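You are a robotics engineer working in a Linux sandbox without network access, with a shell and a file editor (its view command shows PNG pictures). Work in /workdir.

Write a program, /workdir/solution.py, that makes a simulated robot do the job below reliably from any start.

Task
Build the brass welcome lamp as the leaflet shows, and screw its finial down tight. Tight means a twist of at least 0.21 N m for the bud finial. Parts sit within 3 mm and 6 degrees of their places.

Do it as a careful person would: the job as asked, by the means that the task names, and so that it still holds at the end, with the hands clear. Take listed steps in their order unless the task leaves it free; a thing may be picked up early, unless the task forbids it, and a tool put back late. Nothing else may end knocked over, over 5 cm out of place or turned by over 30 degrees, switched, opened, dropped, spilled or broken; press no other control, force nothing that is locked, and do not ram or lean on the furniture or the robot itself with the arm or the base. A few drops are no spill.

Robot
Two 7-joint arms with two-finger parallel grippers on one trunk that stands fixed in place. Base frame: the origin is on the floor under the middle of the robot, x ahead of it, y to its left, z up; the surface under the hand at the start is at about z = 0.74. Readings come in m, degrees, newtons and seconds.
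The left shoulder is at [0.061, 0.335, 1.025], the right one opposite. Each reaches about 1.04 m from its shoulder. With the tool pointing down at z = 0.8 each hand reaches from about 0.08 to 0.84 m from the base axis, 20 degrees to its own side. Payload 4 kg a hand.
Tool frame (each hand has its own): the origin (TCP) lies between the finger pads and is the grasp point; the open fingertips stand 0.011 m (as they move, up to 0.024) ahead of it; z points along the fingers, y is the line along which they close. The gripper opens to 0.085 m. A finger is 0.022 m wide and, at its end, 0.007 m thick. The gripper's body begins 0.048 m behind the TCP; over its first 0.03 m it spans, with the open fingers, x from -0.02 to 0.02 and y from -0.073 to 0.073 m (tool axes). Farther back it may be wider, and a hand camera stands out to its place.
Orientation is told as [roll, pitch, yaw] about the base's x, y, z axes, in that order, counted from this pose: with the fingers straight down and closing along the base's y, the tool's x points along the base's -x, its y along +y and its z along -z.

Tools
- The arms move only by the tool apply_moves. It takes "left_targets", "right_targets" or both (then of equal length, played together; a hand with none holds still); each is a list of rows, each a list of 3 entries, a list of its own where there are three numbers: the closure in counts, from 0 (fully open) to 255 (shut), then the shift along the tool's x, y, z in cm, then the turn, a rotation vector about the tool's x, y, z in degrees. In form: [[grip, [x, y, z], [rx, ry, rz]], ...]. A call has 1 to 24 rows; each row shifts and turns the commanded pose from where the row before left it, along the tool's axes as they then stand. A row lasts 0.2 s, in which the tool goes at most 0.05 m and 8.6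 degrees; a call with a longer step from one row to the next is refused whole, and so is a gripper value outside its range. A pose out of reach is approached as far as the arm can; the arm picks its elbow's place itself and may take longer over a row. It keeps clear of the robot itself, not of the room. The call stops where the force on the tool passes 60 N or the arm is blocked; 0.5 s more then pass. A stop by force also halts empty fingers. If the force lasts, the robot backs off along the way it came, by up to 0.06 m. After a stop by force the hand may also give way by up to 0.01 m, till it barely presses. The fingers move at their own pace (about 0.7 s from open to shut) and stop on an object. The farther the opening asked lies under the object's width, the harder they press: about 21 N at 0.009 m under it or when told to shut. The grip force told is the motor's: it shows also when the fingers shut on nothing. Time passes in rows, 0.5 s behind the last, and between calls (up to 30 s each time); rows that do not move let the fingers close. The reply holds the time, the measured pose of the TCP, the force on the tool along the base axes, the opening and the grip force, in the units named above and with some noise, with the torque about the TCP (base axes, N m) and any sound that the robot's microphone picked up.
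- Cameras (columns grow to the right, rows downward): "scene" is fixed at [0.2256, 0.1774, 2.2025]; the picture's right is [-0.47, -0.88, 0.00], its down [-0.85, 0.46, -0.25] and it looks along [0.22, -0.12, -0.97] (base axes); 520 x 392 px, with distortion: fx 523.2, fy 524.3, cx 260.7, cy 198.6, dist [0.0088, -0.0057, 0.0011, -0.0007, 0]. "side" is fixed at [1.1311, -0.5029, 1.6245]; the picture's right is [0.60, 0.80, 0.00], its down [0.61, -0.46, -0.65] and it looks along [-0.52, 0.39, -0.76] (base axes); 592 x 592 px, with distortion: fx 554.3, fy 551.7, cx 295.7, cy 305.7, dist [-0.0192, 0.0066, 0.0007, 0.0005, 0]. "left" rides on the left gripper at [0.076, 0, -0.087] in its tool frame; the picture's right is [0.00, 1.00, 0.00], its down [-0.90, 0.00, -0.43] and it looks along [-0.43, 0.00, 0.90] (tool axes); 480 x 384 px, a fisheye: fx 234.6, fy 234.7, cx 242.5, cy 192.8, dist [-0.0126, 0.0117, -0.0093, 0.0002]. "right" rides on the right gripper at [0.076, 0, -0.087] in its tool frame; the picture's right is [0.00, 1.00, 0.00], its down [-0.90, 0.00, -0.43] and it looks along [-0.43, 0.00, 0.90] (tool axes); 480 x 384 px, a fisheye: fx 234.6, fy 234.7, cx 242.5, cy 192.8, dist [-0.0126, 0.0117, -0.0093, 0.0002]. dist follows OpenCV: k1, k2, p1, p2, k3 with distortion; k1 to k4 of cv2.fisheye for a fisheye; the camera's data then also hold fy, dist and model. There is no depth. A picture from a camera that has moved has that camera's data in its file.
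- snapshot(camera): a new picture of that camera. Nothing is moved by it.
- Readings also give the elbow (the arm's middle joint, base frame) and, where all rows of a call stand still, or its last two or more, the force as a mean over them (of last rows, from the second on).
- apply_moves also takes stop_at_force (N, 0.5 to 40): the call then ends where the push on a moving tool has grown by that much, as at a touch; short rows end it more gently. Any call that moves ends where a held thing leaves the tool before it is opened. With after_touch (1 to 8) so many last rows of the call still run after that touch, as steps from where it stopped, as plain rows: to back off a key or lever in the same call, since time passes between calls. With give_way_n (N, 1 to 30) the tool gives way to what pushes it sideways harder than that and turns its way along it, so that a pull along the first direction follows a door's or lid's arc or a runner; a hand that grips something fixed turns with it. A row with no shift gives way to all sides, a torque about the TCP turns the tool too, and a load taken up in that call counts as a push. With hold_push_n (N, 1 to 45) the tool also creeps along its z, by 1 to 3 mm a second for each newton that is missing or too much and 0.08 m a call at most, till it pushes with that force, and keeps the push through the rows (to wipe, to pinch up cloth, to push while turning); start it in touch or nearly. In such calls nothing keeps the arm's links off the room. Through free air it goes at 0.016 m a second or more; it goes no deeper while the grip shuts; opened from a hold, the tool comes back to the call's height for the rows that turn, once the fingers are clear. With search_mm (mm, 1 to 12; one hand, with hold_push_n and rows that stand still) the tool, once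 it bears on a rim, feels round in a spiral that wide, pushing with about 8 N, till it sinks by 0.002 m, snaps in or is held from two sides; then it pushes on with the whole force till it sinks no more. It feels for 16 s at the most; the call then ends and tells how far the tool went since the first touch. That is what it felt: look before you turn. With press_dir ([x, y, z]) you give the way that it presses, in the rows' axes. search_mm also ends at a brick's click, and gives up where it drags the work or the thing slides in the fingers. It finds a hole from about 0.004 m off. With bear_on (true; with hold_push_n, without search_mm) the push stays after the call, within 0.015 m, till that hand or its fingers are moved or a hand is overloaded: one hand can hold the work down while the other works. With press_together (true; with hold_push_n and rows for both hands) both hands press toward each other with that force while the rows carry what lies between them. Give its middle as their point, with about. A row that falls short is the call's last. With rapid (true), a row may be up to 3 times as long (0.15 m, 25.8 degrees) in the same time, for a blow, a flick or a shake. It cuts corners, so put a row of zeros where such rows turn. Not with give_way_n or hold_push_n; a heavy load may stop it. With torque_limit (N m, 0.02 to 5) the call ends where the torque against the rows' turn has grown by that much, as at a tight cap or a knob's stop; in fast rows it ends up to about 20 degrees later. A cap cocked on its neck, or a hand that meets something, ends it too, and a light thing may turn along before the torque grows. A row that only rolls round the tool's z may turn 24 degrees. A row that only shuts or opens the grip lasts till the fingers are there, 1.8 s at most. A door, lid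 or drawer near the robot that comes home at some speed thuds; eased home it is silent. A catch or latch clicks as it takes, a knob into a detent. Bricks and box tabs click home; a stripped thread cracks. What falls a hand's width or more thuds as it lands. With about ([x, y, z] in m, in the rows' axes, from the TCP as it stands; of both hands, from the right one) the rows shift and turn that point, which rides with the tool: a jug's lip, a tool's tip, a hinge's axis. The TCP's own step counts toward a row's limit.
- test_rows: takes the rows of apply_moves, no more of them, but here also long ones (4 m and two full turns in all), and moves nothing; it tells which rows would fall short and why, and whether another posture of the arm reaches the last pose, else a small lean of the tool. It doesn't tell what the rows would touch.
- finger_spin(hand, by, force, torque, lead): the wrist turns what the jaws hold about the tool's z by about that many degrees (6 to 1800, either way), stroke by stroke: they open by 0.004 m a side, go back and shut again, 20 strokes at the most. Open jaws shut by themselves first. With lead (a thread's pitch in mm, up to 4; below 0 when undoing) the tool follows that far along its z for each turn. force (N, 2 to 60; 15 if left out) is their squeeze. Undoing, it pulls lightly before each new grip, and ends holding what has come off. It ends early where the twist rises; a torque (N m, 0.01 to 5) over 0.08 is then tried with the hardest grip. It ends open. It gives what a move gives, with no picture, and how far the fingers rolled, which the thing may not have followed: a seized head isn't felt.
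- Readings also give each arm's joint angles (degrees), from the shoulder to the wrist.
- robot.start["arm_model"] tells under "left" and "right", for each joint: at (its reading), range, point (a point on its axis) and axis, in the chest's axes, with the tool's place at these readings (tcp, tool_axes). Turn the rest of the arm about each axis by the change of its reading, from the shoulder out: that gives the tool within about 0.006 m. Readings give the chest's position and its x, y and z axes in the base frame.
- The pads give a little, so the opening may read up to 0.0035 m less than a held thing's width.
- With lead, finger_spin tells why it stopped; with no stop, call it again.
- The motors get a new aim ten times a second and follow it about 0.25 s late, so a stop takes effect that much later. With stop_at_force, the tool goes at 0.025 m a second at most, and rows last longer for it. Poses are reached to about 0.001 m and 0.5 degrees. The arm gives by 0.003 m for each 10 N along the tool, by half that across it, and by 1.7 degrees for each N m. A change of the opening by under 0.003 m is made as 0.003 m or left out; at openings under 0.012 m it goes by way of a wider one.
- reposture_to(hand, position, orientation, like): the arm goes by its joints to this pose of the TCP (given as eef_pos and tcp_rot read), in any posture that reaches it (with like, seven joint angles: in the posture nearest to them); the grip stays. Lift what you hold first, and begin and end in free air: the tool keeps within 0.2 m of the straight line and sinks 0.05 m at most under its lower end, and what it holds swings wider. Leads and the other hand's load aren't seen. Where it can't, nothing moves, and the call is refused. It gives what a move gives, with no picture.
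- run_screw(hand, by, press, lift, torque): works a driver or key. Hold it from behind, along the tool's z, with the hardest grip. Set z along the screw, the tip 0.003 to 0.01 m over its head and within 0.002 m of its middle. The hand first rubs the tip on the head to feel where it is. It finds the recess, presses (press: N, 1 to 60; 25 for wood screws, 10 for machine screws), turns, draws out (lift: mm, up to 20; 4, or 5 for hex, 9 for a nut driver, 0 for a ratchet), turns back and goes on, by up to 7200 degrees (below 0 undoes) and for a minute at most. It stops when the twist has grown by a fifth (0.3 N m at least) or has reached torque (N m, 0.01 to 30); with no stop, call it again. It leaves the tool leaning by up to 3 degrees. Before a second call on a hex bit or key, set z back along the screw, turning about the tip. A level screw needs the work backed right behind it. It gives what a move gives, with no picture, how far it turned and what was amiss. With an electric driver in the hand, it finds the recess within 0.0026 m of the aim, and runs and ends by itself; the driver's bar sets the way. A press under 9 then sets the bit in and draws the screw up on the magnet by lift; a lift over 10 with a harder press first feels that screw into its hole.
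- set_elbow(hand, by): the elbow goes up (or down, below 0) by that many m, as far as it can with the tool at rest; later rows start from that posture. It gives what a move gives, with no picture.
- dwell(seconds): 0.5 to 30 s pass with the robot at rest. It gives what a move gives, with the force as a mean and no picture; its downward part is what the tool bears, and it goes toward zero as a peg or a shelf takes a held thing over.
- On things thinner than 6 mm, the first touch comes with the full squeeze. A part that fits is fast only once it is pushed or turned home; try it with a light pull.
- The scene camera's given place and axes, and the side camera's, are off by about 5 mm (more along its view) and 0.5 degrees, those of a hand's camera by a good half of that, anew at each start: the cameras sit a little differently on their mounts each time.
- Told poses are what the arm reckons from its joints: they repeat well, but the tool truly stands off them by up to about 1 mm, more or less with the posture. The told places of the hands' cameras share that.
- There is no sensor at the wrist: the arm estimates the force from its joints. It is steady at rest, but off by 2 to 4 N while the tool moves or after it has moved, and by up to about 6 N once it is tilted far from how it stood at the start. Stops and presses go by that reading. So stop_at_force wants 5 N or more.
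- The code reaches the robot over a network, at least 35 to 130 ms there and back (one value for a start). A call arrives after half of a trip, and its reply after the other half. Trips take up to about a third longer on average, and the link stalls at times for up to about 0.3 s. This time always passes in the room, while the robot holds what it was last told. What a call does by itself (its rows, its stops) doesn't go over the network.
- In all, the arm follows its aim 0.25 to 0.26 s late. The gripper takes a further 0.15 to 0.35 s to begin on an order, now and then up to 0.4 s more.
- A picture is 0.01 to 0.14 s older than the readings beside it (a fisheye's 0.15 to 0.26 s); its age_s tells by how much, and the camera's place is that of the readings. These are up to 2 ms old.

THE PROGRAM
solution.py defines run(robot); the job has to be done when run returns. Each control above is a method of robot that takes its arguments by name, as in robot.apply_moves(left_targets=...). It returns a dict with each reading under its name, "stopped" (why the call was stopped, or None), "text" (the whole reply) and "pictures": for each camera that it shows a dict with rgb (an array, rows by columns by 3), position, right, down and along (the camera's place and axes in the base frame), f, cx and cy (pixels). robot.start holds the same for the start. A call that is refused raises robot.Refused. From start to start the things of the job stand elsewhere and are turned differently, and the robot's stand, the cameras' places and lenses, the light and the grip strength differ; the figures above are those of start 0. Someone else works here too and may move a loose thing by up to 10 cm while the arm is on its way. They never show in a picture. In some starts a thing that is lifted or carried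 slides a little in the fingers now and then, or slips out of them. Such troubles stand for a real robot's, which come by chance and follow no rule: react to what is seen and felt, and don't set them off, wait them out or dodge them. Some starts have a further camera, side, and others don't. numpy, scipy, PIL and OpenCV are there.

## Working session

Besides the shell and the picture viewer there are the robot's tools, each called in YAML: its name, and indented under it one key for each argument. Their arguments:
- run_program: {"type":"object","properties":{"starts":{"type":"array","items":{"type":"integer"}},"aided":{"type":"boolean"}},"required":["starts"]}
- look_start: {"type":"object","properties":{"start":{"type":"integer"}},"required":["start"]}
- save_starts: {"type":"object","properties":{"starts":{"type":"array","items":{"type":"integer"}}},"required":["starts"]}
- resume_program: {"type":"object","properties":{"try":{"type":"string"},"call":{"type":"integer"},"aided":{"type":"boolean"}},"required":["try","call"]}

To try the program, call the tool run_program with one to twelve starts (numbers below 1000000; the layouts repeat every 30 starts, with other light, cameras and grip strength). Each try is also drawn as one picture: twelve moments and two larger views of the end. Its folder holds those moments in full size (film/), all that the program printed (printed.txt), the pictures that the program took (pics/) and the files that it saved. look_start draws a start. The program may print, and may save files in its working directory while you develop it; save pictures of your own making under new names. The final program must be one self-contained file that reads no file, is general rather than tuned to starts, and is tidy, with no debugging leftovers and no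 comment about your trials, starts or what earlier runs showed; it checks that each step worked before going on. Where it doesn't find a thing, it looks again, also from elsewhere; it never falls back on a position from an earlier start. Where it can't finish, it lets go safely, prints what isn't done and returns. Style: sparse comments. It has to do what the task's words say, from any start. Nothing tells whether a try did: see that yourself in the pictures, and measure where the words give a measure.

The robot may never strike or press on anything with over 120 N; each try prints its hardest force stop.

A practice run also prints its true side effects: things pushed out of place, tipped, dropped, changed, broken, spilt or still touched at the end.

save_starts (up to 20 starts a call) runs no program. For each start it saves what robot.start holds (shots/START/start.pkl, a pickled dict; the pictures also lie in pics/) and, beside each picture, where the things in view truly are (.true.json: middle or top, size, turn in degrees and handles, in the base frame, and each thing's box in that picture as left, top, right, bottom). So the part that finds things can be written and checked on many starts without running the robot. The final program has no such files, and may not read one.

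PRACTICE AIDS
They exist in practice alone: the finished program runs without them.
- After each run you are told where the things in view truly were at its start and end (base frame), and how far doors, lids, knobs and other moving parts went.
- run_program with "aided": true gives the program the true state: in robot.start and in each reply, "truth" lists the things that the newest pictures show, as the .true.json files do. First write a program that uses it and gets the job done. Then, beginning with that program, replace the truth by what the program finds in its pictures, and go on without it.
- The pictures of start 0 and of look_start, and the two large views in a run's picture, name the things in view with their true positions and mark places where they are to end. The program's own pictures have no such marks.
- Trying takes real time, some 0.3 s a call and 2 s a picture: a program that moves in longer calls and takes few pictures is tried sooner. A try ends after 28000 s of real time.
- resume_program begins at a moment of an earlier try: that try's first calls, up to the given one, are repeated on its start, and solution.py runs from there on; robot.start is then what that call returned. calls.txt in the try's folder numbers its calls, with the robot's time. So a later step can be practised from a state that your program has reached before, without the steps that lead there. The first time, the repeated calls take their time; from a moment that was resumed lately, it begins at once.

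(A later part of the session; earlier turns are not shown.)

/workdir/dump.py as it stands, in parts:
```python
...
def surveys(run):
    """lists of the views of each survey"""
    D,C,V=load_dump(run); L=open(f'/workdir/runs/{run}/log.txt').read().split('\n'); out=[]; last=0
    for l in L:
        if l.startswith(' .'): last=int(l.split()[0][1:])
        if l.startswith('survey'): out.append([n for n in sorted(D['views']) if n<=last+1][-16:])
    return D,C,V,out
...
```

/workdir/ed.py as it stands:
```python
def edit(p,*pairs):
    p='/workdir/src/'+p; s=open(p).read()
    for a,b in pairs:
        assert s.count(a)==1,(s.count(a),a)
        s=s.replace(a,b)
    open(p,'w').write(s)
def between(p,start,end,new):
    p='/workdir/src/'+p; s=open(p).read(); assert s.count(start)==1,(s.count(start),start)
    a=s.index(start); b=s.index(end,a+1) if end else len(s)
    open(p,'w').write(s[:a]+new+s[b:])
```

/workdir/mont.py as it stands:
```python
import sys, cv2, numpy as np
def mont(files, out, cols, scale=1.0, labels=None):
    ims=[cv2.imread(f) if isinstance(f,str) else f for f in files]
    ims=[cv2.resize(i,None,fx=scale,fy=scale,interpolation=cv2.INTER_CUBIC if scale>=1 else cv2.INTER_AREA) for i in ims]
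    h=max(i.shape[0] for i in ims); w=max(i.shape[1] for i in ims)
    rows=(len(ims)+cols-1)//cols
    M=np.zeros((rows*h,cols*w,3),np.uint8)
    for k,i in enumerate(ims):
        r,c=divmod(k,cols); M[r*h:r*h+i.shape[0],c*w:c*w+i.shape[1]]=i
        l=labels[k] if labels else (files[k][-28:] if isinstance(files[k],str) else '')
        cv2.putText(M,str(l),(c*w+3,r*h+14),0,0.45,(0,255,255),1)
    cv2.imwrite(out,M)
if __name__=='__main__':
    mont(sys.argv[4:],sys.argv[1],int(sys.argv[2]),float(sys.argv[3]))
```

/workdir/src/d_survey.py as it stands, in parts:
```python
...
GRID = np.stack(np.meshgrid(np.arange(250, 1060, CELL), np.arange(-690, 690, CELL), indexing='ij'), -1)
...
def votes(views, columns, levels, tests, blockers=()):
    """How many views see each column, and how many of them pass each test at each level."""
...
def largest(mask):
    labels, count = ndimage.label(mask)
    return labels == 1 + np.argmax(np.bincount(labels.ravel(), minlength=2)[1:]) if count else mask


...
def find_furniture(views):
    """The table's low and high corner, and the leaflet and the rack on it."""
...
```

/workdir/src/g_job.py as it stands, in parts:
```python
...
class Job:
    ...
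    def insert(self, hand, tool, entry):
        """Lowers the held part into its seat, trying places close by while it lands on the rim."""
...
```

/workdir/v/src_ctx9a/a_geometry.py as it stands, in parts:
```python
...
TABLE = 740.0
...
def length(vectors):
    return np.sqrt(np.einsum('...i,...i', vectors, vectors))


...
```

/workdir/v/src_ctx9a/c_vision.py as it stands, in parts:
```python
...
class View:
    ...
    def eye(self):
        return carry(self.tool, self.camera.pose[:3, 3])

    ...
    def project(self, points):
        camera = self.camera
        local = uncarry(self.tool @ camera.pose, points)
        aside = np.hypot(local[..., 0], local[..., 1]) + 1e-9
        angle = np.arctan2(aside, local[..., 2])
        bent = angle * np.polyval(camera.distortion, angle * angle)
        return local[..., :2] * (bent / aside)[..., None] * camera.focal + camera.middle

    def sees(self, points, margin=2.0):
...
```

View /workdir/v/m.png

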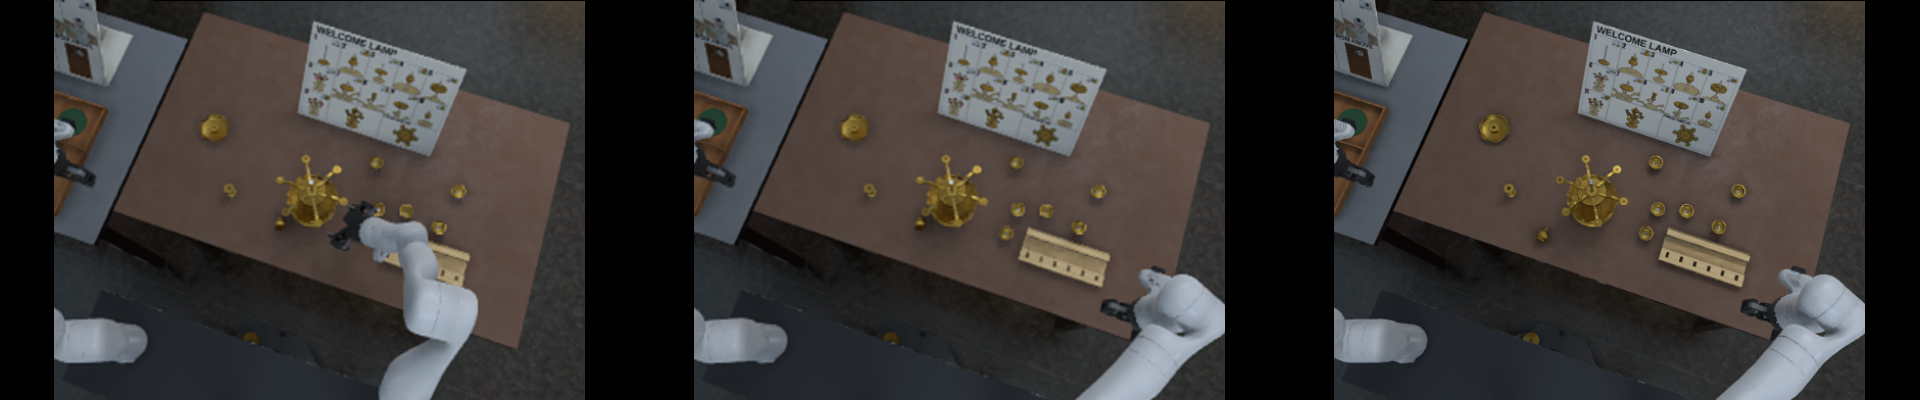

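```bash
cd /workdir && grep -v '^ \.' runs/038_start102/log.txt | grep -E '^(DROP|SETBACK|SET ASIDE|HAND OVER|DRAG|ADD|STEP survey|survey|PLACED)' | sed -e "s/('oil cup'[^)]*), //g" -e "s/('\(spool\|small\|hub cap\|finial\|foot\|bell\|ball\|large\|hub\)[^)]*)\(, \)\?//g" | cut -c1-250 | sed -n 14,80p
```

```text
STEP survey call 278 cpu 244 clock 849 MB 293
survey [('arm', 407, 109, 751, 0.72, 16), ('arm', 603, -63, 752, 0.71, 16), ('arm', 478, -369, 752, 0.69, 16), ('arm', 386, -241, 752, 0.66, 16), ('arm', 493, -140, 767, 0.62, 6), ('arm', 490, -242, 756, 0.67, 90)] [array([ 0.5,  0.7, -0.2,  0.1,  0.
ADD large dish [667.4 338.7 749.3] left [26.  40.   0.5] cost 0.70 way [0. 0. 1.]
PLACED large dish [ 0.1  0.7  0.9 -0.2 -0.1 -0.1]
ADD ball sleeve [815.1 450.3 760.1] left [38.  52.   0.5] cost 0.84 way [0. 0. 1.]
PLACED ball sleeve [-0.5  0.2  0.5  0.2 -0.1 -0. ]
ADD hub [597.2 526.8 752.7] left [78.  85.3  0.5] cost 0.66 way [0. 0. 1.]
PLACED hub [-0.1 -0.1  0.1 -0.  -0.  -0. ]
ADD arm [602.9 -62.6 751.5] right [ 6.6 19.6  0. ] cost 0.38 way [0. 0. 1.]
DROP arm [601.4 -98.  824.5] tilt 16
SETBACK dropped on purpose 
STEP survey call 508 cpu 316 clock 1170 MB 294
survey [('arm', 493, -140, 766, 0.68, 6), ('arm', 407, 110, 751, 0.66, 16), ('arm', 478, -368, 752, 0.65, 16), ('arm', 386, -241, 752, 0.65, 16), ('arm', 594, -138, 748, 0.56, 90), ('arm', 490, -242, 757, 0.67, 90)] [array([ 0.5,  0.7, -0.2,  0.1,  0
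ADD arm [ 478.1 -368.4  751.6] right [ 6.6 19.6  0. ] cost 0.32 way [0. 0. 1.]
PLACED arm [ 1.1 -0.2 -0.3  0.   0.4  0.8]
ADD arm [ 386.5 -240.7  751.7] right [ 6.6 19.6  0. ] cost 0.46 way [0. 0. 1.]
DROP arm [ 349.9 -238.3  796.4] tilt 16
SETBACK dropped on purpose 
STEP survey call 631 cpu 390 clock 1383 MB 305
survey [('arm', 493, -140, 765, 0.68, 6), ('arm', 407, 110, 751, 0.63, 16), ('arm', 595, -137, 748, 0.6, 90), ('arm', 490, -242, 756, 0.69, 92)] [array([ 0.5,  0.7, -0.2,  0.1,  0.1, -0.2]), array([-2.1, -2.8, -2.7,  0.1, -0.2,  0.2])] [array([ 331.,
SETBACK not all parts were seen 
STEP survey call 689 cpu 442 clock 1486 MB 325
survey [('arm', 408, 109, 752, 0.64, 16), ('arm', 493, -139, 766, 0.61, 8), ('arm', 595, -138, 748, 0.51, 90), ('arm', 490, -243, 756, 0.68, 90)] [array([ 0.5,  0.7, -0.2,  0.1,  0.1, -0.2]), array([-2.1, -2.8, -2.7,  0.1, -0.2,  0.2])] [array([ 331.
ADD arm [ 493.3 -139.4  766.2] right [ 6.6 19.6  0.5] cost 0.99 way [0. 0. 1.]
DROP arm [ 461.6 -127.9  946.3] tilt 1
SETBACK dropped on purpose 
STEP survey call 765 cpu 509 clock 1640 MB 325
survey [('arm', 407, 109, 751, 0.63, 16), ('arm', 595, -138, 748, 0.56, 90), ('arm', 428, -123, 762, 0.54, 80), ('arm', 490, -242, 756, 0.69, 90)] [array([ 0.5,  0.7, -0.2,  0.1,  0.1, -0.2]), array([-2.1, -2.8, -2.7,  0.1, -0.2,  0.2])] [array([ 331
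SETBACK not all parts were seen 
STEP survey call 822 cpu 585 clock 1783 MB 325
survey [('arm', 407, 109, 751, 0.64, 16), ('arm', 594, -137, 748, 0.61, 90), ('arm', 429, -124, 763, 0.52, 64), ('arm', 490, -242, 756, 0.67, 91)] [array([ 0.5,  0.7, -0.2,  0.1,  0.1, -0.2]), array([-2.1, -2.8, -2.7,  0.1, -0.2,  0.2])] [array([ 331
SETBACK not all parts were seen 
STEP survey call 878 cpu 648 clock 1919 MB 329
survey [('arm', 408, 109, 752, 0.66, 16), ('arm', 427, -124, 762, 0.55, 80), ('arm', 594, -138, 748, 0.52, 90), ('arm', 490, -242, 756, 0.67, 90)] [array([ 0.5,  0.7, -0.2,  0.1,  0.1, -0.2]), array([-2.1, -2.8, -2.7,  0.1, -0.2,  0.2])] [array([ 331
ADD arm [407.9 109.4 751.5] right [ 6.6 19.6  0.1] cost 1.13 way [0. 0. 1.]
PLACED arm [-1.   0.7 -0.2  0.1 -0.3  0.8]
HAND OVER [ 427.4 -123.5  761.7] left (array([580., 240., 850.]), Grip(pose=array([[ 1. ,  0. , -0.3, 41.4],
ADD arm [617.5 340.6 751.5] left [ 6.6 19.6  0. ] cost 0.44 way [0. 0. 1.]
PLACED arm [ 0.6 -2.2 -0.5 -0.9  0.4 -0.1]
SET ASIDE arm [ 594.4 -138.3  748. ] to [ 464.3 -421.6] right (20.7, 30.7, 0.8267768595041323) can_take tilt 90 90
DROP arm [ 608.8 -172.   790.6] tilt 89
SETBACK dropped on purpose 
STEP survey call 1119 cpu 727 clock 2297 MB 335
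survey [('arm', 624, -138, 748, 0.58, 90), ('arm', 490, -242, 756, 0.68, 92)] [array([ 0.5,  0.7, -0.2,  0.1,  0.1, -0.2]), array([-2.1, -2.8, -2.7,  0.1, -0.2,  0.2])] [array([ 331., -579.]), array([1033.,  687.])] [('leaflet', array([796., 120.]), 
SETBACK not all parts were seen 
STEP survey call 1177 cpu 775 clock 2394 MB 353
survey [('arm', 624, -138, 748, 0.6, 90), ('arm', 490, -242, 756, 0.68, 92)] [array([ 0.5,  0.7, -0.2,  0.1,  0.1, -0.2]), array([-2.1, -2.8, -2.7,  0.1, -0.2,  0.2])] [array([ 331., -513.]), array([1033.,  687.])] [('leaflet', array([796., 120.]), -
SETBACK not all parts were seen 
STEP survey call 1233 cpu 834 clock 2560 MB 359
survey [('arm', 624, -139, 748, 0.52, 90), ('arm', 490, -243, 756, 0.68, 90), ('arm', 538, 142, 749, 0.4, 90)] [array([ 0.5,  0.7, -0.2,  0.1,  0.1, -0.2]), array([-2.1, -2.8, -2.7,  0.1, -0.2,  0.2])] [array([ 331., -615.]), array([1033.,  687.])] [
SET ASIDE arm [ 624.  -138.6  748. ] to [ 464.3 -428.8] right (20.7, 30.7, 0.8267768595041323) can_take tilt 90 90
SET ASIDE arm [ 496.8 -447.2  748.1] to [ 503.2 -468.2] right (20.7, 30.7, 0.8267768595041323) can_take tilt 90 90
SETBACK the arm is not where it was expected 
STEP survey call 1352 cpu 914 clock 2782 MB 360
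survey [('arm', 490, -242, 756, 0.69, 90), ('arm', 519, 126, 748, 0.45, 91)] [array([ 0.5,  0.7, -0.2,  0.1,  0.1, -0.2]), array([-2.1, -2.8, -2.7,  0.1, -0.2,  0.2])] [array([ 331., -477.]), array([1033.,  687.])] [('leaflet', array([796., 120.]), -
SETBACK not all parts were seen 
STEP survey call 1408 cpu 965 clock 2880 MB 366
survey [('arm', 490, -242, 756, 0.69, 91)] [array([ 0.5,  0.7, -0.2,  0.1,  0.1, -0.2]), array([-2.1, -2.8, -2.7,  0.1, -0.2,  0.2])] [array([ 331., -513.]), array([1033.,  687.])] [('leaflet', array([796., 120.]), 0), ('rack', array([ 489.9, -160.2]
SETBACK not all parts were seen 
STEP survey call 1464 cpu 1006 clock 2978 MB 371
survey [('arm', 490, -243, 756, 0.68, 90), ('arm', 521, 144, 748, 0.41, 90)] [array([ 0.5,  0.7, -0.2,  0.1,  0.1, -0.2]), array([-2.1, -2.8, -2.7,  0.1, -0.2,  0.2])] [array([ 331., -606.]), array([1033.,  687.])] [('leaflet', array([796., 120.]), -
SET ASIDE arm [ 489.9 -242.5  755.8] to [ 464.3 -418.8] right (80, 85.3, 0.8) can_take tilt 90 90
SETBACK the fingers did not shut on the arm 
STEP survey call 1537 cpu 1072 clock 3125 MB 383
survey [('arm', 491, -233, 757, 0.68, 90)] [array([ 0.5,  0.7, -0.2,  0.1,  0.1, -0.2]), array([-2.1, -2.8, -2.7,  0.1, -0.2,  0.2])] [array([ 331., -573.]), array([1033.,  687.])] [('leaflet', array([796., 120.]), -2), ('rack', array([ 490.4, -160.1
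SETBACK not all parts were seen 
STEP survey call 1595 cpu 1102 clock 3202 MB 383
```

View /workdir/runs/038_start102/film.png

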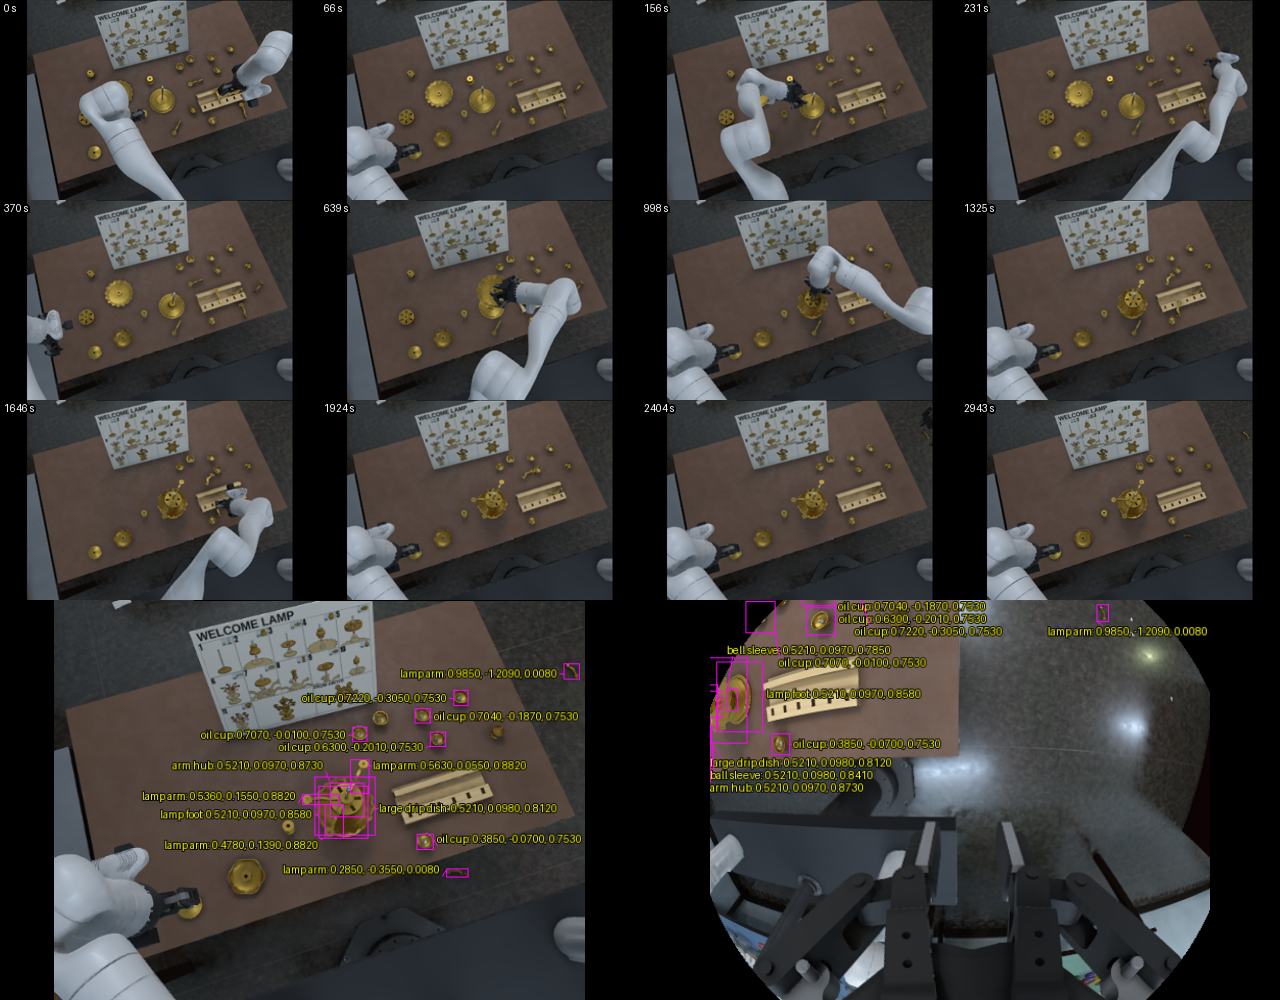

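```bash
cd /workdir && cat src/d_survey.py
```

```text
# ---------------------------------------------------------------- calibrating a hand's camera

MOUNT_SPREAD = np.array([4, 4, 4, 0.3, 0.3, 0.3])


def finger_view(views):
    """One view in the tool frame that shows the open fingers, dark and grey, against the mean of all backgrounds."""
    view = views[0].in_tool_frame()
    ground = np.mean([each.maps[..., 0] * (1 + 8 * each.colours[1]) for each in views], 0)
    view.maps, view.fingers = np.dstack([ground / -60] * 3).astype(np.float32), None
    return view


def calibrate(views, things, reaches):
    """Adjusts the cameras' places on the hands and the things' poses together."""
    cameras = list(dict.fromkeys(view.camera for view in views))
    fingers = Thing(FINGERS, np.eye(4), np.full(6, 0.01))
    finger_views = [finger_view([view for view in views if view.camera is camera]) for camera in cameras]
    things = [*things, fingers]
    bodies = things + cameras
    column = {body: 6 * k + np.arange(6) for k, body in enumerate(bodies)}
    priors = [thing.pose for thing in things] + [camera.told for camera in cameras]
    centres = [thing.shape.centre for thing in things] + [np.zeros(3)] * len(cameras)
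    stiffness = block_diag(*(thing.stiffness for thing in things), *[np.diag(MOUNT_SPREAD ** -2.0)] * len(cameras))
    for reach in reaches:
        parts = [Edges(thing, view, things[:-1]) for thing in things[:-1] for view in best_views(thing, views, 7)]
        parts += [Edges(fingers, view, creases=False, keep=lambda p: p[:, 2] > -22) for view in finger_views]
        blocks = []
        for part in parts:
            part.measure(reach, part.thing is fingers)
            axes, back = part.view.tool[:3, :3], -part.slopes(part.view.eye)
            slope = np.hstack([part.slopes(part.thing.centre), back[:, :3] @ axes, back[:, 3:] @ axes])
            blocks.append((part, slope, np.r_[column[part.thing], column[part.view.camera]]))
        pull = np.concatenate([step_between(body.pose, prior, centre)
                               for body, prior, centre in zip(bodies, priors, centres)])
        step = np.zeros(len(pull))
        for scale in np.array([2.0, 1.3, 0.9, 0.7]) * reach:
            matrix, vector = stiffness.copy(), stiffness @ pull
            for part, slope, index in blocks:
                weight = part.robust_weight(part.offset - slope @ step[index], max(scale, 1.0))
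                matrix[np.ix_(index, index)] += (slope.T * weight) @ slope
                vector[index] += (slope.T * weight) @ part.offset
            step = np.linalg.solve(matrix, vector)
        for body, centre in zip(bodies, centres):
            body.pose = nudged(body.pose, step[column[body]], carry(body.pose, centre))


# ---------------------------------------------------------------- finding the things on the table

CELL = 3.0
GRID = np.stack(np.meshgrid(np.arange(250, 1060, CELL), np.arange(-690, 690, CELL), indexing='ij'), -1)
LEVELS = TABLE + np.arange(3, 48, 4)


def best_views(thing, views, count):
    views = [view for view in views if view.sees(thing.centre[None], 0)[0]]
    return sorted(views, key=lambda view: length(view.eye - thing.centre))[:count]


def is_table(view):
    hue, red = view.colours
    return (red > 0.035) & (hue < 0.03)


def is_paper(view):
    return (view.colours[1] < 0.02) & (view.maps[..., 0] > 70)


def is_wood(view):
    hue, red = view.colours
    return (red > 0.06) & (hue > 0.03) & (hue < 0.095)


def is_brass(view):
    return ndimage.binary_fill_holes(view.colours[0] > 0.09)


def votes(views, columns, levels, tests, blockers=()):
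    """How many views see each column, and how many of them pass each test at each level."""
    seen, passed = np.zeros(len(columns)), np.zeros((len(tests), len(columns), len(levels)))
    for view in views:
        index = np.flatnonzero(length(columns - view.eye[:2]) < 1.25 * (view.eye[2] - TABLE))
        for level in {levels[0], levels[-1]}:
            index = index[view.sees(np.insert(columns[index], 2, level, 1), 3.0)]
        for blocker in blockers:
            points = np.insert(columns[index], 2, levels.mean(), 1)
            index = index[~blocker.pierced(points, unit(view.eye - points), -8.0)]
        points = np.stack([np.insert(columns[index], 2, level, 1) for level in levels], 1)
        u, v = np.clip(view.project(points) + 0.5, 0, view.camera.size - 1).astype(int).transpose(2, 0, 1)
        seen[index] += 1
        for count, test in zip(passed, tests):
            count[index] += test(view)[v, u]
    return seen, passed


def largest(mask):
    labels, count = ndimage.label(mask)
    return labels == 1 + np.argmax(np.bincount(labels.ravel(), minlength=2)[1:]) if count else mask


def find_leaflet(likeness):
    """The leaflet, if there is one, by its lower edge and corners on a map of how much the table looks like paper."""
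    cells, matches = np.stack(np.mgrid[-50:51, -85:86], -1) * CELL, []
    for yaw in range(-20, 21):
        x, y = np.moveaxis(cells @ turn(Z, yaw)[:2, :2], -1, 0)
        gap = np.maximum(-x, np.abs(y) - LEAFLET.high[1])
        pattern = np.float32(np.sign(-gap) * (np.abs(gap) < 15) * (x < 45))
        _, score, _, (j, i) = cv2.minMaxLoc(cv2.filter2D(likeness, -1, pattern / np.abs(pattern).sum()))
        matches.append((score, yaw, i, j))
    score, yaw, i, j = max(matches)
    return [Thing(LEAFLET, shift(*GRID[i, j], TABLE) @ turn(Z, yaw))] if score > 0.4 else []


def find_rack(pose, views):
    """The rack near that pose, placed by its row of dark slots."""
    views = best_views(Thing(RACK, pose), views, 6)
    slots = [(-33, y, 20) for y in range(-100, 101, 40)]
    wood = [(-33, y, 20) for y in (-114, -80, -40, 0, 40, 80, 114)] + [(32, y, 24) for y in (-110, 0, 110)]
    poses = [pose @ turn(Z, half + yaw) @ shift(*offset, 0) for half in (0, 180) for yaw in range(-6, 7, 2)
             for offset in lattice((-33, -24), (33, 24), 3.0)]
    points = np.array([carry(pose, slots + wood) for pose in poses])
    light = sum(read(view.maps, view.project(points))[..., 0] for view in views)
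    pose = poses[np.argmax(light[:, len(slots):].mean(1) - light[:, :len(slots)].mean(1))]
    racks = Thing(RACK, pose), Thing(RACK, pose @ shift(-66 * X) @ turn(Z, 180))
    return max(racks, key=lambda rack: fit(rack, views, fine=(4, 2.5, 1.5)))


def find_furniture(views):
    """The table's low and high corner, and the leaflet and the rack on it."""
    columns = GRID.reshape(-1, 2)
    seen, passed = votes(views, columns, TABLE + np.array([2.0, 18.0]), (is_table, is_paper, is_wood, is_brass))
    table, paper, wood, brass = (passed / np.maximum(seen, 2)[:, None]).reshape(4, *GRID.shape[:2], 2)
    top = GRID[largest(ndimage.binary_opening(table[..., 0] > 0.5, iterations=2))]
    low, high = np.percentile(top, 0.2, 0), np.percentile(top, 99.8, 0)
    inside = ((GRID > low + 15) & (GRID < high - 15)).all(-1)
    things = find_leaflet(np.where(inside, paper[..., 0] - table[..., 0], -1))
    board = largest(ndimage.binary_opening(inside & (wood[..., 1] + brass[..., 1] > 0.7)
                                           & ndimage.binary_closing(wood[..., 1] > 0.5, iterations=5), iterations=7))
    if board.sum() * CELL ** 2 > 8000:
        centre, (first, second), yaw = cv2.minAreaRect(GRID[board].astype(np.float32))
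        things.append(find_rack(shift(*centre, TABLE) @ turn(Z, yaw + 90 * (first > second)), views))
    return low, high, things


def footprint(shape, rest, yaw):
    cells = np.round(carry(turn(Z, yaw) @ rest, shape.skin[shape.skin[:, 2] < 50])[:, :2] / CELL).astype(int)
    half = np.abs(cells).max() + 1
    image = np.zeros((2 * half + 1,) * 2, bool)
    image[cells[:, 0] + half, cells[:, 1] + half] = True
    return ndimage.binary_fill_holes(image).astype(np.float32)


def footprints(shape, number, cache={}):
    if (shape, number) not in cache:
        upright = abs(shape.rests[number][2, 2]) > 0.99 and shape is not ARM
        yaws = np.arange(0, shape.period or 1, shape.period / 4 or 1) if upright else np.arange(0, 360, 12)
        cache[shape, number] = [(yaw, footprint(shape, shape.rests[number], yaw)) for yaw in yaws]
    return cache[shape, number]


def matches(blob, shape, number, peaks):
    """Where a footprint lies best in the blob, for each yaw: the share of it in the blob, its size, yaw and cell."""
    padded = np.pad(blob, 28).astype(np.float32)
    for yaw, image in footprints(shape, number):
        if blob.sum() > 0.45 * image.sum():
            covered = ndimage.uniform_filter(cv2.matchTemplate(padded, image, cv2.TM_CCORR), 3)
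            for _ in range(peaks):
                _, most, _, (j, i) = cv2.minMaxLoc(covered)
                yield most / image.sum(), image.sum(), yaw, np.array([i, j]) + len(image) // 2 - 28
                cv2.circle(covered, (j, i), 6, 0, -1)


def guesses(blob, origin, shapes, thorough):
    """Shapes and resting poses whose footprints are much like the blob or, if thorough, like any part of it."""
    found = []
    for shape in shapes:
        for number, rest in enumerate(shape.rests):
            tries = sorted(matches(blob, shape, number, 3 if thorough else 1), key=lambda match: -match[0])
            if thorough:
                tries = [match for match in tries if match[0] > max(0.75 * tries[0][0], 0.4)]
                tries = tries[:12] if shape is ARM else [match for match in tries if match[2] % 24 == 0]
            elif len(tries) > 4:
                tries = tries[:1] + [match for match in tries if abs(wrap(match[2] - tries[0][2])) > 100][:1]
            spread = LYING if thorough and abs(rest[2, 2]) < 0.9 else RESTING
            for share, size, yaw, cell in tries:
                pose = shift(*origin + cell * CELL, TABLE) @ turn(Z, yaw) @ rest
                found.append((share / (blob.sum() / size + 1 - share), Thing(shape, pose, spread)))
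    found.sort(key=lambda entry: -entry[0])
    if thorough:
        return [thing for _, thing in found[:100]]
    return [thing for rank, (score, thing) in enumerate(found)
            if score > 0.6 * found[0][0] and (rank < 14 or thing.pose[2, 2] > 0.99)]


def raised(thing, others):
    """Ways in which a part could lie on or in the rack instead of flat on the table."""
    rack = next((other for other in others if other.shape is RACK), None)
    if rack is None or rack.distance(carry(thing.pose, thing.shape.skin)).min() > -1.5:
        return [thing]
    across, options = unit(np.cross(Z, thing.pose[:3, 0] + 1e-6 * X)), []
    pitch, roll = across * (15 if thing.shape is ARM else 35), np.cross(across, Z) * 35
    for tip in (0 * pitch, pitch, -pitch, roll, -roll):
        pose = nudged(thing.pose, np.r_[0, 0, 0, tip], thing.centre)
        points = carry(pose, thing.shape.skin)
        lift = next(up for up in np.arange(TABLE - points[:, 2].min(), 60, 1.5)
                    if rack.distance(points + up * Z).min() > -1.5)
        options.append(Thing(thing.shape, shift(lift * Z) @ pose, LOOSE))
    return options


def brass_map(views, low, high, furniture, lamp):
    """The cells of the grid over which there is something of brass, other than the lamp."""
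    region = ((GRID > low - 10) & (GRID < high + 10)).all(-1)
    for thing in (*furniture, *lamp):
        if thing.shape is not RACK:
            region &= thing.distance(np.insert(GRID, 2, TABLE + 3, -1)) > 3
    seen, (brass, table) = votes(views, GRID[region], LEVELS, (is_brass, is_table), lamp)
    mask = np.zeros(GRID.shape[:2], bool)
    mask[region] = ((seen[:, None] >= 2) & (brass >= 0.7 * seen[:, None]) & (table <= 0.15 * seen[:, None])).any(1)
    return mask


def find_parts(views, low, high, furniture, wanted, lamp=()):
    """The loose parts that these views show, the plain ones first; wanted tells how many of each shape there can be."""
    mask, parts = brass_map(views, low, high, furniture, lamp), []
    racks = [thing for thing in furniture if thing.shape is RACK]
    for thorough, least in ((False, 0.58), (False, 0.5), (True, 0.55), (True, 0.45), (True, 0.35)):
        left = collections.Counter(wanted) - collections.Counter(part.shape for part in parts)
        labels, _ = ndimage.label(ndimage.binary_closing(mask, np.ones((2, 2))), np.ones((3, 3)))
        scored = []
        for number, box in enumerate(ndimage.find_objects(labels), 1):
            blob = ndimage.binary_fill_holes(labels[box] == number)
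            if blob.sum() * CELL ** 2 > 220:
                flat = guesses(blob, GRID[box][0, 0], left, thorough)
                options = [option for thing in flat for option in raised(thing, racks)]
                scored += likeliest(options, views, [*racks, *lamp, *parts], thorough)
        for score, thing in sorted(scored, key=lambda entry: -entry[0]):
            if score > least and left[thing.shape] and not any(clash(thing, part) for part in parts):
                left[thing.shape] -= 1
                thing.score, thing.pose = score, levelled(thing)
                parts.append(thing)
                mask[mask] = ~under(thing, GRID[mask])
    for part in parts:
        second_look(part, views, [*racks, *lamp, *parts])
    return parts


def second_look(part, views, others):
    """Tries all other ways of lying for a part that fits poorly, and tells whether one has taken its place."""
    shape, place, others = part.shape, shift(*part.centre[:2], TABLE), [other for other in others if other is not part]
    present = max((score for score, _ in likeliest([Thing(shape, part.pose, part.spread)], views, others, True)),
                  default=1)
    if present > 0.72:
        return False
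    flat = [Thing(shape, place @ turn(Z, yaw) @ rest, LYING if abs(rest[2, 2]) < 0.9 else RESTING)
            for number, rest in enumerate(shape.rests) for yaw, _ in footprints(shape, number)[::2]]
    options = [option for thing in flat for option in raised(thing, others)]
    score, best = max(likeliest(options, views, others, True), key=lambda entry: entry[0], default=(0, None))
    note('SECOND LOOK', shape.name, part.centre, '%.2f %.2f' % (present, score), round(tilt_of(part.pose @ DOWN)), best and round(tilt_of(best.pose @ DOWN)))  #DEV
    if score < max(present + 0.05, 0.5):
        return False
    part.pose, part.spread = levelled(best), best.spread
    return True


def likeliest(options, views, others, thorough):
    """Those of a blob's options that fit nearly as well as the best, with their scores."""
    views = best_views(options[0], views, 6) if options else []
    if len(views) < 2:
        return []
    others = [other for other in others if length(other.centre - options[0].centre) < other.shape.radius + 130]
    scored = [(fit(thing, views, others, coarse=(5, 3, 2), fine=()), thing) for thing in options]
    if thorough:
        scored.sort(key=lambda entry: -entry[0])
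        scored = [((score + 2 * fit(thing, views, others)) / 3, thing) for score, thing in scored[:14]]
    else:
        scored = [(score * plausibility(thing, views), thing) for score, thing in scored]
    best = max(score for score, _ in scored)
    return [(score, thing) for score, thing in scored if score > 0.8 * best]


def plausibility(thing, views):
    """A weight for the way the thing lies and, for a cup, for whether its wick shows."""
    upright = thing.pose[2, 2] > 0.9
    if thing.shape is CUP and upright:
        wick = [read(view.maps, view.project(carry(thing.pose, [[19 * Z]])))[0, 0] for view in views[:3]]
        return 1.3 if np.median([brass < 0.6 and light > 60 for light, _, brass in wick]) else 0.75
    return 1.0 if thing.shape is ARM or (thing.shape is FINIAL) != upright else 0.88


def levelled(thing):
    """The thing's pose, not sunk into the table and, if it is round and leans, spun so that its y axis is level."""
    up, lowest = thing.pose[2, :3], carry(thing.pose, thing.shape.points)[:, 2].min()
    pose = shift(max(TABLE - 0.5 - lowest, 0) * Z) @ thing.pose
    return pose if thing.shape is ARM or abs(up[2]) > 0.95 else pose @ turn(Z, heading(-up))


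def clash(first, second):
    gap = length(first.centre - second.centre)
    return gap < 12 or (gap < 110 and first.distance(carry(second.pose, second.shape.skin)).min() < -2.5)


def under(thing, columns):
    levels = np.arange(TABLE, TABLE + 60, 3.0)
    return np.min([thing.distance(np.insert(columns, 2, level, -1)) for level in levels], 0) < 7
```

```bash
cd /workdir && for r in runs/03[2-8]_start*; do echo -n "$r "; grep '^survey' $r/log.txt | grep -o '\[array(\[ *[-0-9.]*, *[-0-9.]*\]), array(\[ *[-0-9.]*, *[-0-9.]*\])\]' | sed -e 's/array//g' -e 's/[][()., ]\+/ /g' | head -6 | tr '\n' '|'; echo; done
```

```text
runs/032_start42  331 -465 1024 687 | 331 -465 1027 687 | 331 -465 1024 687 | 331 -465 1024 687 |
runs/032_start45  334 -567 1027 630 | 331 -570 1027 630 |
runs/032_start47  382 -570 1057 627 | 382 -570 1057 630 |
runs/032_start49  382 -570 1054 630 | 382 -573 1057 630 | 382 -567 1054 630 | 382 -570 1054 630 | 382 -573 1054 630 | 382 -567 1054 630 |
runs/033_start43  382 -669 1057 534 | 382 -666 1057 534 | 382 -669 1057 534 | 382 -666 1057 534 | 382 -666 1057 534 | 382 -666 1057 531 |
runs/033_start44  430 -573 1057 630 | 430 -570 1057 630 | 430 -570 1054 630 |
runs/033_start46  334 -666 1027 528 | 331 -666 1024 528 |
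runs/033_start48  331 -519 1030 681 | 331 -519 1030 681 | 331 -519 1030 681 | 331 -519 1030 681 | 331 -519 1030 681 | 331 -519 1030 681 |
runs/033_start50  280 -573 1009 627 | 280 -573 1009 627 | 280 -570 1003 627 | 280 -570 1012 627 | 280 -573 1015 627 |
runs/033_start51  331 -522 1033 678 | 331 -525 1030 681 | 331 -522 1033 678 |
runs/034_start52  379 -519 1057 678 | 382 -519 1057 678 | 382 -519 1054 678 | 376 -519 1057 678 | 382 -519 1057 678 | 382 -519 1054 678 |
runs/034_start53  331 -522 1033 681 | 331 -531 1033 681 |
runs/034_start54  283 -618 1024 579 | 283 -618 1021 579 |
runs/034_start55  331 -561 1030 681 | 331 -591 1030 681 | 331 -522 1030 681 |
runs/034_start56  430 -615 1057 582 | 430 -615 1057 582 |
runs/034_start57  382 -567 1057 630 | 382 -567 1057 630 | 382 -564 1054 630 |
runs/035_start58  331 -519 1030 681 | 331 -522 1030 681 | 331 -522 1030 678 | 331 -519 1030 681 | 331 -525 1030 681 | 331 -519 1030 681 |
runs/035_start59  433 -567 1057 627 | 433 -570 1057 627 | 433 -567 1057 627 | 433 -570 1057 627 | 433 -570 1057 627 | 433 -567 1057 627 |
runs/035_start60  382 -618 1057 579 | 382 -618 1057 579 | 382 -618 1057 579 | 382 -618 1057 579 | 382 -618 1057 579 | 382 -618 1054 579 |
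runs/035_start61  331 -666 1027 531 | 331 -666 1027 531 | 331 -669 1027 531 | 331 -666 1027 531 | 331 -666 1027 531 | 331 -666 1027 528 |
runs/035_start62  334 -618 1030 579 | 334 -618 1030 579 | 331 -618 1030 579 | 334 -618 1030 579 | 334 -618 1030 579 | 331 -618 1030 579 |
runs/035_start63  331 -570 1030 630 | 331 -573 1030 630 | 331 -570 1030 630 | 331 -573 1033 633 | 331 -570 1030 630 | 331 -570 1030 630 |
runs/036_start2  331 -621 1030 579 | 331 -621 1030 579 | 331 -621 1030 579 | 331 -621 1030 579 | 331 -621 1030 579 |
runs/036_start5  280 -618 1021 579 | 280 -618 1021 579 | 280 -618 1024 579 | 280 -618 1021 579 | 280 -618 1018 579 |
runs/037_start2  331 -621 1030 579 | 331 -621 1030 579 | 331 -621 1030 579 | 331 -621 1030 579 | 331 -621 1030 579 | 331 -621 1030 579 |
runs/037_start5  280 -618 1018 579 | 280 -618 1024 579 | 280 -618 1021 579 | 280 -618 1018 579 | 280 -618 1024 579 |
runs/038_start100  382 -669 1057 531 | 382 -669 1057 531 | 382 -669 1054 531 | 382 -669 1057 531 | 382 -669 1057 531 | 382 -669 1054 531 |
runs/038_start101  382 -567 1054 630 | 382 -570 1054 630 | 382 -567 1054 630 | 382 -567 1054 630 | 382 -570 1054 630 | 382 -567 1054 630 |
runs/038_start102  331 -576 1033 687 | 331 -513 1033 687 | 331 -576 1033 687 | 331 -660 1033 687 | 331 -660 1033 687 | 331 -516 1033 687 |
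runs/038_start103  379 -672 1057 531 | 379 -675 1057 531 | 379 -678 1057 531 | 379 -672 1057 531 | 379 -675 1057 531 | 379 -675 1054 531 |
runs/038_start104  430 -570 1057 630 | 430 -570 1057 630 | 430 -570 1057 630 | 430 -570 1057 630 | 430 -570 1057 630 | 430 -570 1057 630 |
runs/038_start105  331 -570 1027 630 | 331 -570 1027 630 | 331 -570 1027 630 | 331 -570 1027 630 | 331 -570 1027 630 | 331 -570 1027 630 |
```

```bash
cd /workdir && cat dev.py | head -40; cat > t56.py <<'E'
from dump import *
ims=[]
for run in ('038_start102','034_start55','038_start103'):
    D,C,V,S=surveys(run)
    for s in S[:2]:
        views=[V[n] for n in s]
        columns = GRID.reshape(-1, 2)
        seen,passed=votes(views,columns,TABLE+np.array([2.0,18.0]),(is_table,))
        t=(passed[0,:,0]/np.maximum(seen,2)).reshape(GRID.shape[:2])
        acc=np.zeros((len(columns),3)); n=np.zeros(len(columns))
        for v in views:
            p=np.insert(columns,2,TABLE,1); ok=v.sees(p,3.0)&(length(columns-v.eye[:2])<1.25*(v.eye[2]-TABLE))
            u,w=np.clip(v.project(p[ok])+0.5,0,v.camera.size-1).astype(int).T
            acc[ok]+=v.rgb[w,u]; n[ok]+=1
        rgb=(acc/np.maximum(n,1)[:,None]).reshape(*GRID.shape[:2],3)
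        ims.append(np.hstack([np.dstack([t*255]*3),np.clip(rgb*1.5,0,255)])[::-1,::-1].astype(np.uint8))
cv2.imwrite('v/m.png',np.vstack([np.hstack(ims[i:i+2]) for i in (0,2,4)])[...,::-1])
E
python3 t56.py
```

```text
import glob,json,os,sys,time,pickle
import numpy as np, cv2
for f in sorted(glob.glob('/workdir/src/[a-y]*.py')): exec(compile(open(f).read(),f,'exec'),globals())
from mont import mont
np.set_printoptions(precision=2,suppress=True,linewidth=200)
def pic(f):
    p=json.load(open(f.replace('.png','.json'))); p['rgb']=cv2.imread(f)[...,::-1].copy(); return p
def told_mount():
    T=shift(76,0,-87); a=math.radians(25.4); T[:3,:3]=np.array([[0,1,0],[-math.cos(a),0,-math.sin(a)],[-math.sin(a),0,math.cos(a)]]).T; return T
def camera_pose(p):
    pose = shift(np.array(p['position']) * 1000); l,_,r=np.linalg.svd(np.array([p['right'],p['down'],p['along']]).T); pose[:3,:3]=l@r; return pose
def load_run(run,opening=85.3):
    M={}; V={}
    for f in sorted(glob.glob(f'/workdir/runs/{run}/pics/*.png')):
        n,h=os.path.basename(f)[:-4].split('_')
        if h in ('left','right') and int(n)>0:
            p=pic(f); tool=camera_pose(p)@inverse(told_mount())
            if h not in M: M[h]=Camera(p,tool)
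            V[int(n)]=View(p['rgb'],M[h],tool,gripper(opening)); V[int(n)].name=f'{n}{h[0]}'
    for h in M: M[h].balance([v.rgb for v in V.values() if v.camera is M[h]])
    return M,V
def draw(view,things,others=(),zoom=5,box=None,pad=14,keep=None,size=None):
    E=[Edges(t,view,others,keep=keep) for t in things]
    for e in E: e.measure(2)
    px=np.concatenate([e.pixels for e in E]) if E else np.zeros((0,2))
    if box is None:
        if not len(px): return np.zeros((50,50,3),np.uint8)
        box=np.r_[px.min(0)-pad,px.max(0)+pad].astype(int).clip(0,[479,383,479,383])
    if size: zoom=min(size[0]/(box[2]-box[0]),size[1]/(box[3]-box[1]))
    im=view.rgb[box[1]:box[3],box[0]:box[2],::-1]; im=(255*(im/255.*1.15).clip(0,1)**0.85).astype(np.uint8)
    im=cv2.resize(im,None,fx=zoom,fy=zoom,interpolation=cv2.INTER_CUBIC)
    q=lambda p:tuple(((p-box[:2]+0.5)*zoom-0.5).round().astype(int).tolist())
    for e in E:
        for p,n,o,w,ou in zip(e.pixels,e.normal,e.offset,e.weight,e.outer):
            if w>0: cv2.line(im,q(p),q(p+n*o),(0,0,255),1)
            cv2.circle(im,q(p),1,((255,255,0) if ou else (255,0,0)) if w>0 else (255,0,255),-1)
    return im
note=lambda *a:None
```

View /workdir/v/m.png

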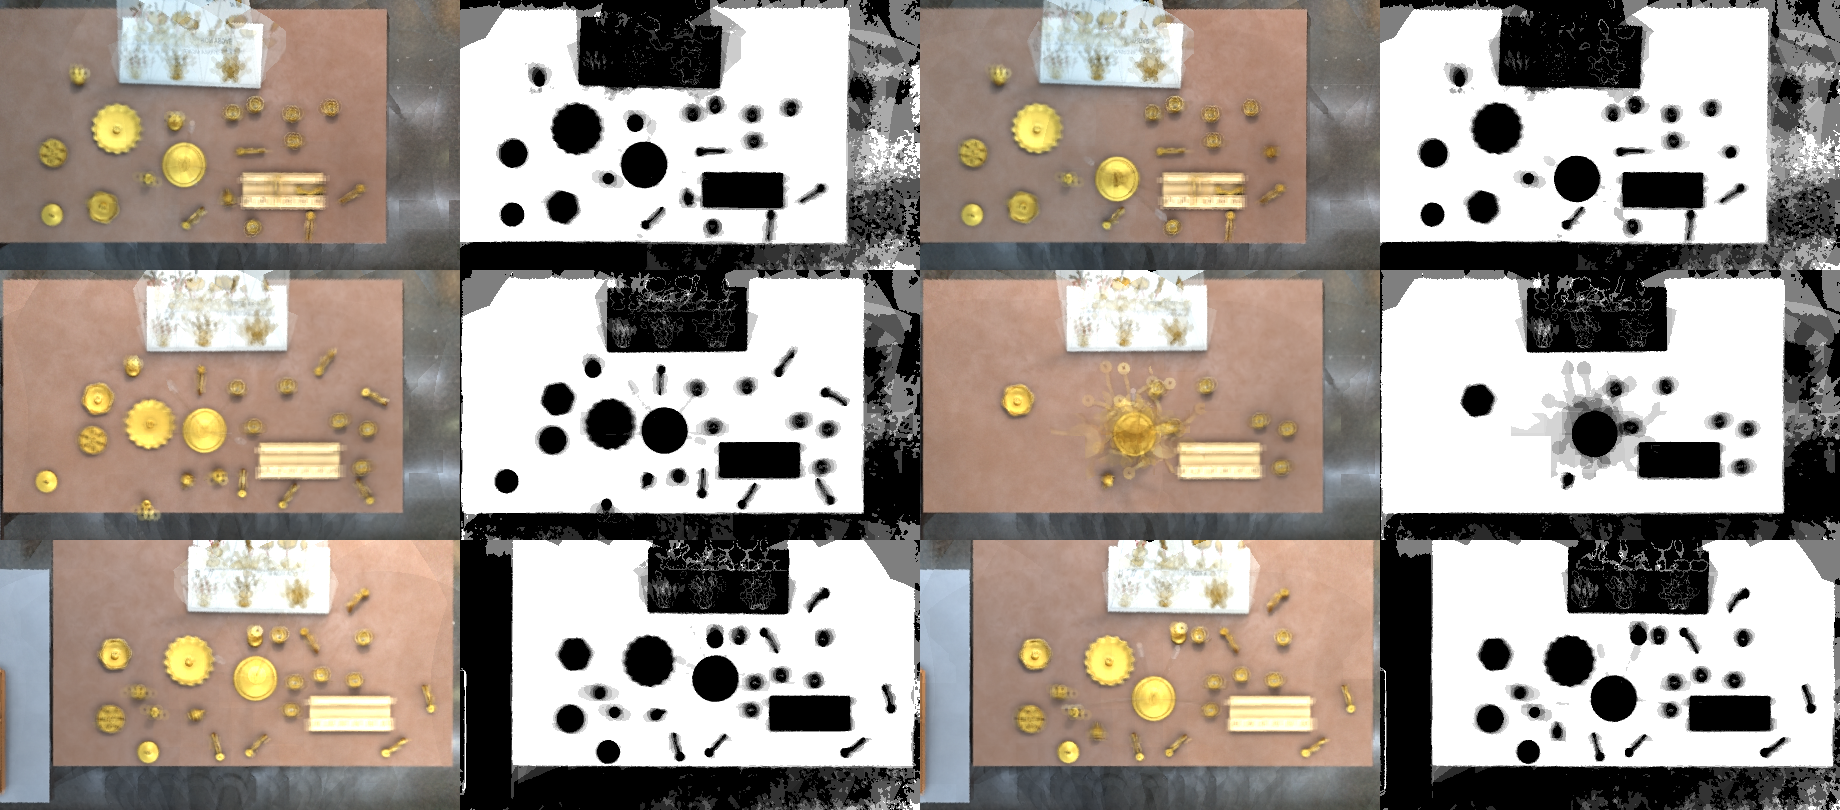

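```bash
cd /workdir && cp -r src v/src_ctx10a && python3 - <<'E'
from ed import *
edit('d_survey.py',("""    top = GRID[largest(ndimage.binary_opening(table[..., 0] > 0.5, iterations=2))]
    low, high = np.percentile(top, 0.2, 0), np.percentile(top, 99.8, 0)
""","""    top = largest(ndimage.binary_opening(table[..., 0] > 0.85, iterations=2))
    xs, ys = (np.flatnonzero(top.sum(axis) >= 0.4 * top.sum(axis).max()) for axis in (1, 0))
    low, high = GRID[xs[0], ys[0]], GRID[xs[-1], ys[-1]]
"""))
E
cat > t57.py <<'E'
from dump import *
runs=sorted(glob.glob('runs/03[2-8]_start*'))[int(sys.argv[1])::2]
for r in runs:
    run=r[5:]
    if not os.path.exists(r+'/dump.pkl'): continue
    D,C,V,S=surveys(run); out=[]
    for s in S[:1]+S[-2:]:
        lo,hi,f=find_furniture([V[n] for n in s]); out.append(' '.join(str(int(x)) for x in (*lo,*hi))+' '+''.join(t.shape.name[0] for t in f))
    print(run,' | '.join(out),flush=True)
E
(python3 t57.py 0 > v/o0.txt & python3 t57.py 1 > v/o1.txt; wait); sort v/o0.txt v/o1.txt
```

```text
032_start42 334 -465 1021 687 lr | 334 -465 1021 687 lr | 334 -465 1021 687 lr
032_start45 334 -567 1027 630 lr | 334 -567 1027 630 lr | 334 -567 1027 630 lr
032_start47 385 -570 1051 627 lr | 385 -570 1051 627 lr | 382 -570 1057 -102 r
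032_start49 385 -570 1051 630 lr | 385 -570 1054 627 lr | 385 -567 1045 630 lr
033_start43 382 -669 1057 531 lr | 382 75 1057 531  | 385 -669 1045 -147 r
033_start44 433 -570 1051 630 lr | 433 -570 1051 630 lr | 433 -570 1042 630 lr
033_start46 334 -666 1021 528 lr | 334 -666 1021 528 lr | 334 -666 1021 528 lr
033_start48 334 -519 1030 681 lr | 334 -519 1030 681 lr | 334 -519 1030 681 lr
033_start50 283 -570 976 627 lr | 283 -570 979 -99 r | 283 -570 979 -108 r
033_start51 334 -522 1030 681 lr | 334 -519 1030 681 lr | 334 -522 1027 681 lr
034_start52 385 -519 1054 678 lr | 385 -519 1054 678 lr | 385 -519 1054 678 lr
034_start53 334 -519 1021 681 lr | 334 -519 1021 681 lr | 334 -519 1021 681 lr
034_start54 283 -618 976 579 lr | 283 -618 976 579 lr | 283 -618 976 579 lr
034_start55 331 -519 1030 681 lr | 331 -519 1030 681 lr | 331 219 1018 681 
034_start56 433 -615 1054 579 lr | 433 -615 1054 579 lr | 433 -615 1054 579 lr
034_start57 385 -567 1057 630 lr | 385 -567 1057 630 lr | 385 159 1057 630 
035_start58 334 -519 1030 681 lr | 334 -519 1030 681 lr | 334 -519 1027 681 lr
035_start59 436 -567 1057 627 lr | 436 -567 1051 627 lr | 436 -567 1054 627 lr
035_start60 385 -618 1057 579 lr | 385 -618 1057 579 lr | 385 -618 1057 579 lr
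035_start61 334 -669 1024 528 lr | 334 -669 1024 528 lr | 334 -669 1024 528 lr
035_start62 334 -618 1027 579 lr | 334 -618 1027 579 lr | 334 -618 1027 579 lr
035_start63 334 -570 1030 630 lr | 334 -570 1030 630 lr | 334 -570 1030 630 lr
036_start2 334 -621 1027 579 lr | 334 -621 1027 579 lr | 334 -621 1027 579 lr
036_start5 283 -618 976 579 lr | 283 -618 976 579 lr | 283 -618 976 579 lr
037_start2 334 -621 1027 579 lr | 334 -621 1027 579 lr | 334 -621 1027 579 lr
037_start5 283 -618 976 579 lr | 283 -618 976 579 lr | 283 -618 973 579 lr
038_start100 385 -669 1057 531 lr | 385 -669 1057 531 lr | 385 -669 1051 531 lr
038_start101 385 -567 1045 630 lr | 385 -567 1048 630 lr | 385 -567 1045 630 lr
038_start102 334 -471 1030 687 lr | 334 -471 1027 687 lr | 334 -471 1027 687 lr
038_start103 382 -672 1054 528 lr | 382 -672 1048 528 lr | 382 -672 1054 531 lr
038_start104 433 -570 1057 630 lr | 433 -570 1057 630 lr | 433 -570 1054 630 lr
038_start105 334 -570 1027 627 lr | 334 159 1027 627  | 334 -570 1027 627 lr
```

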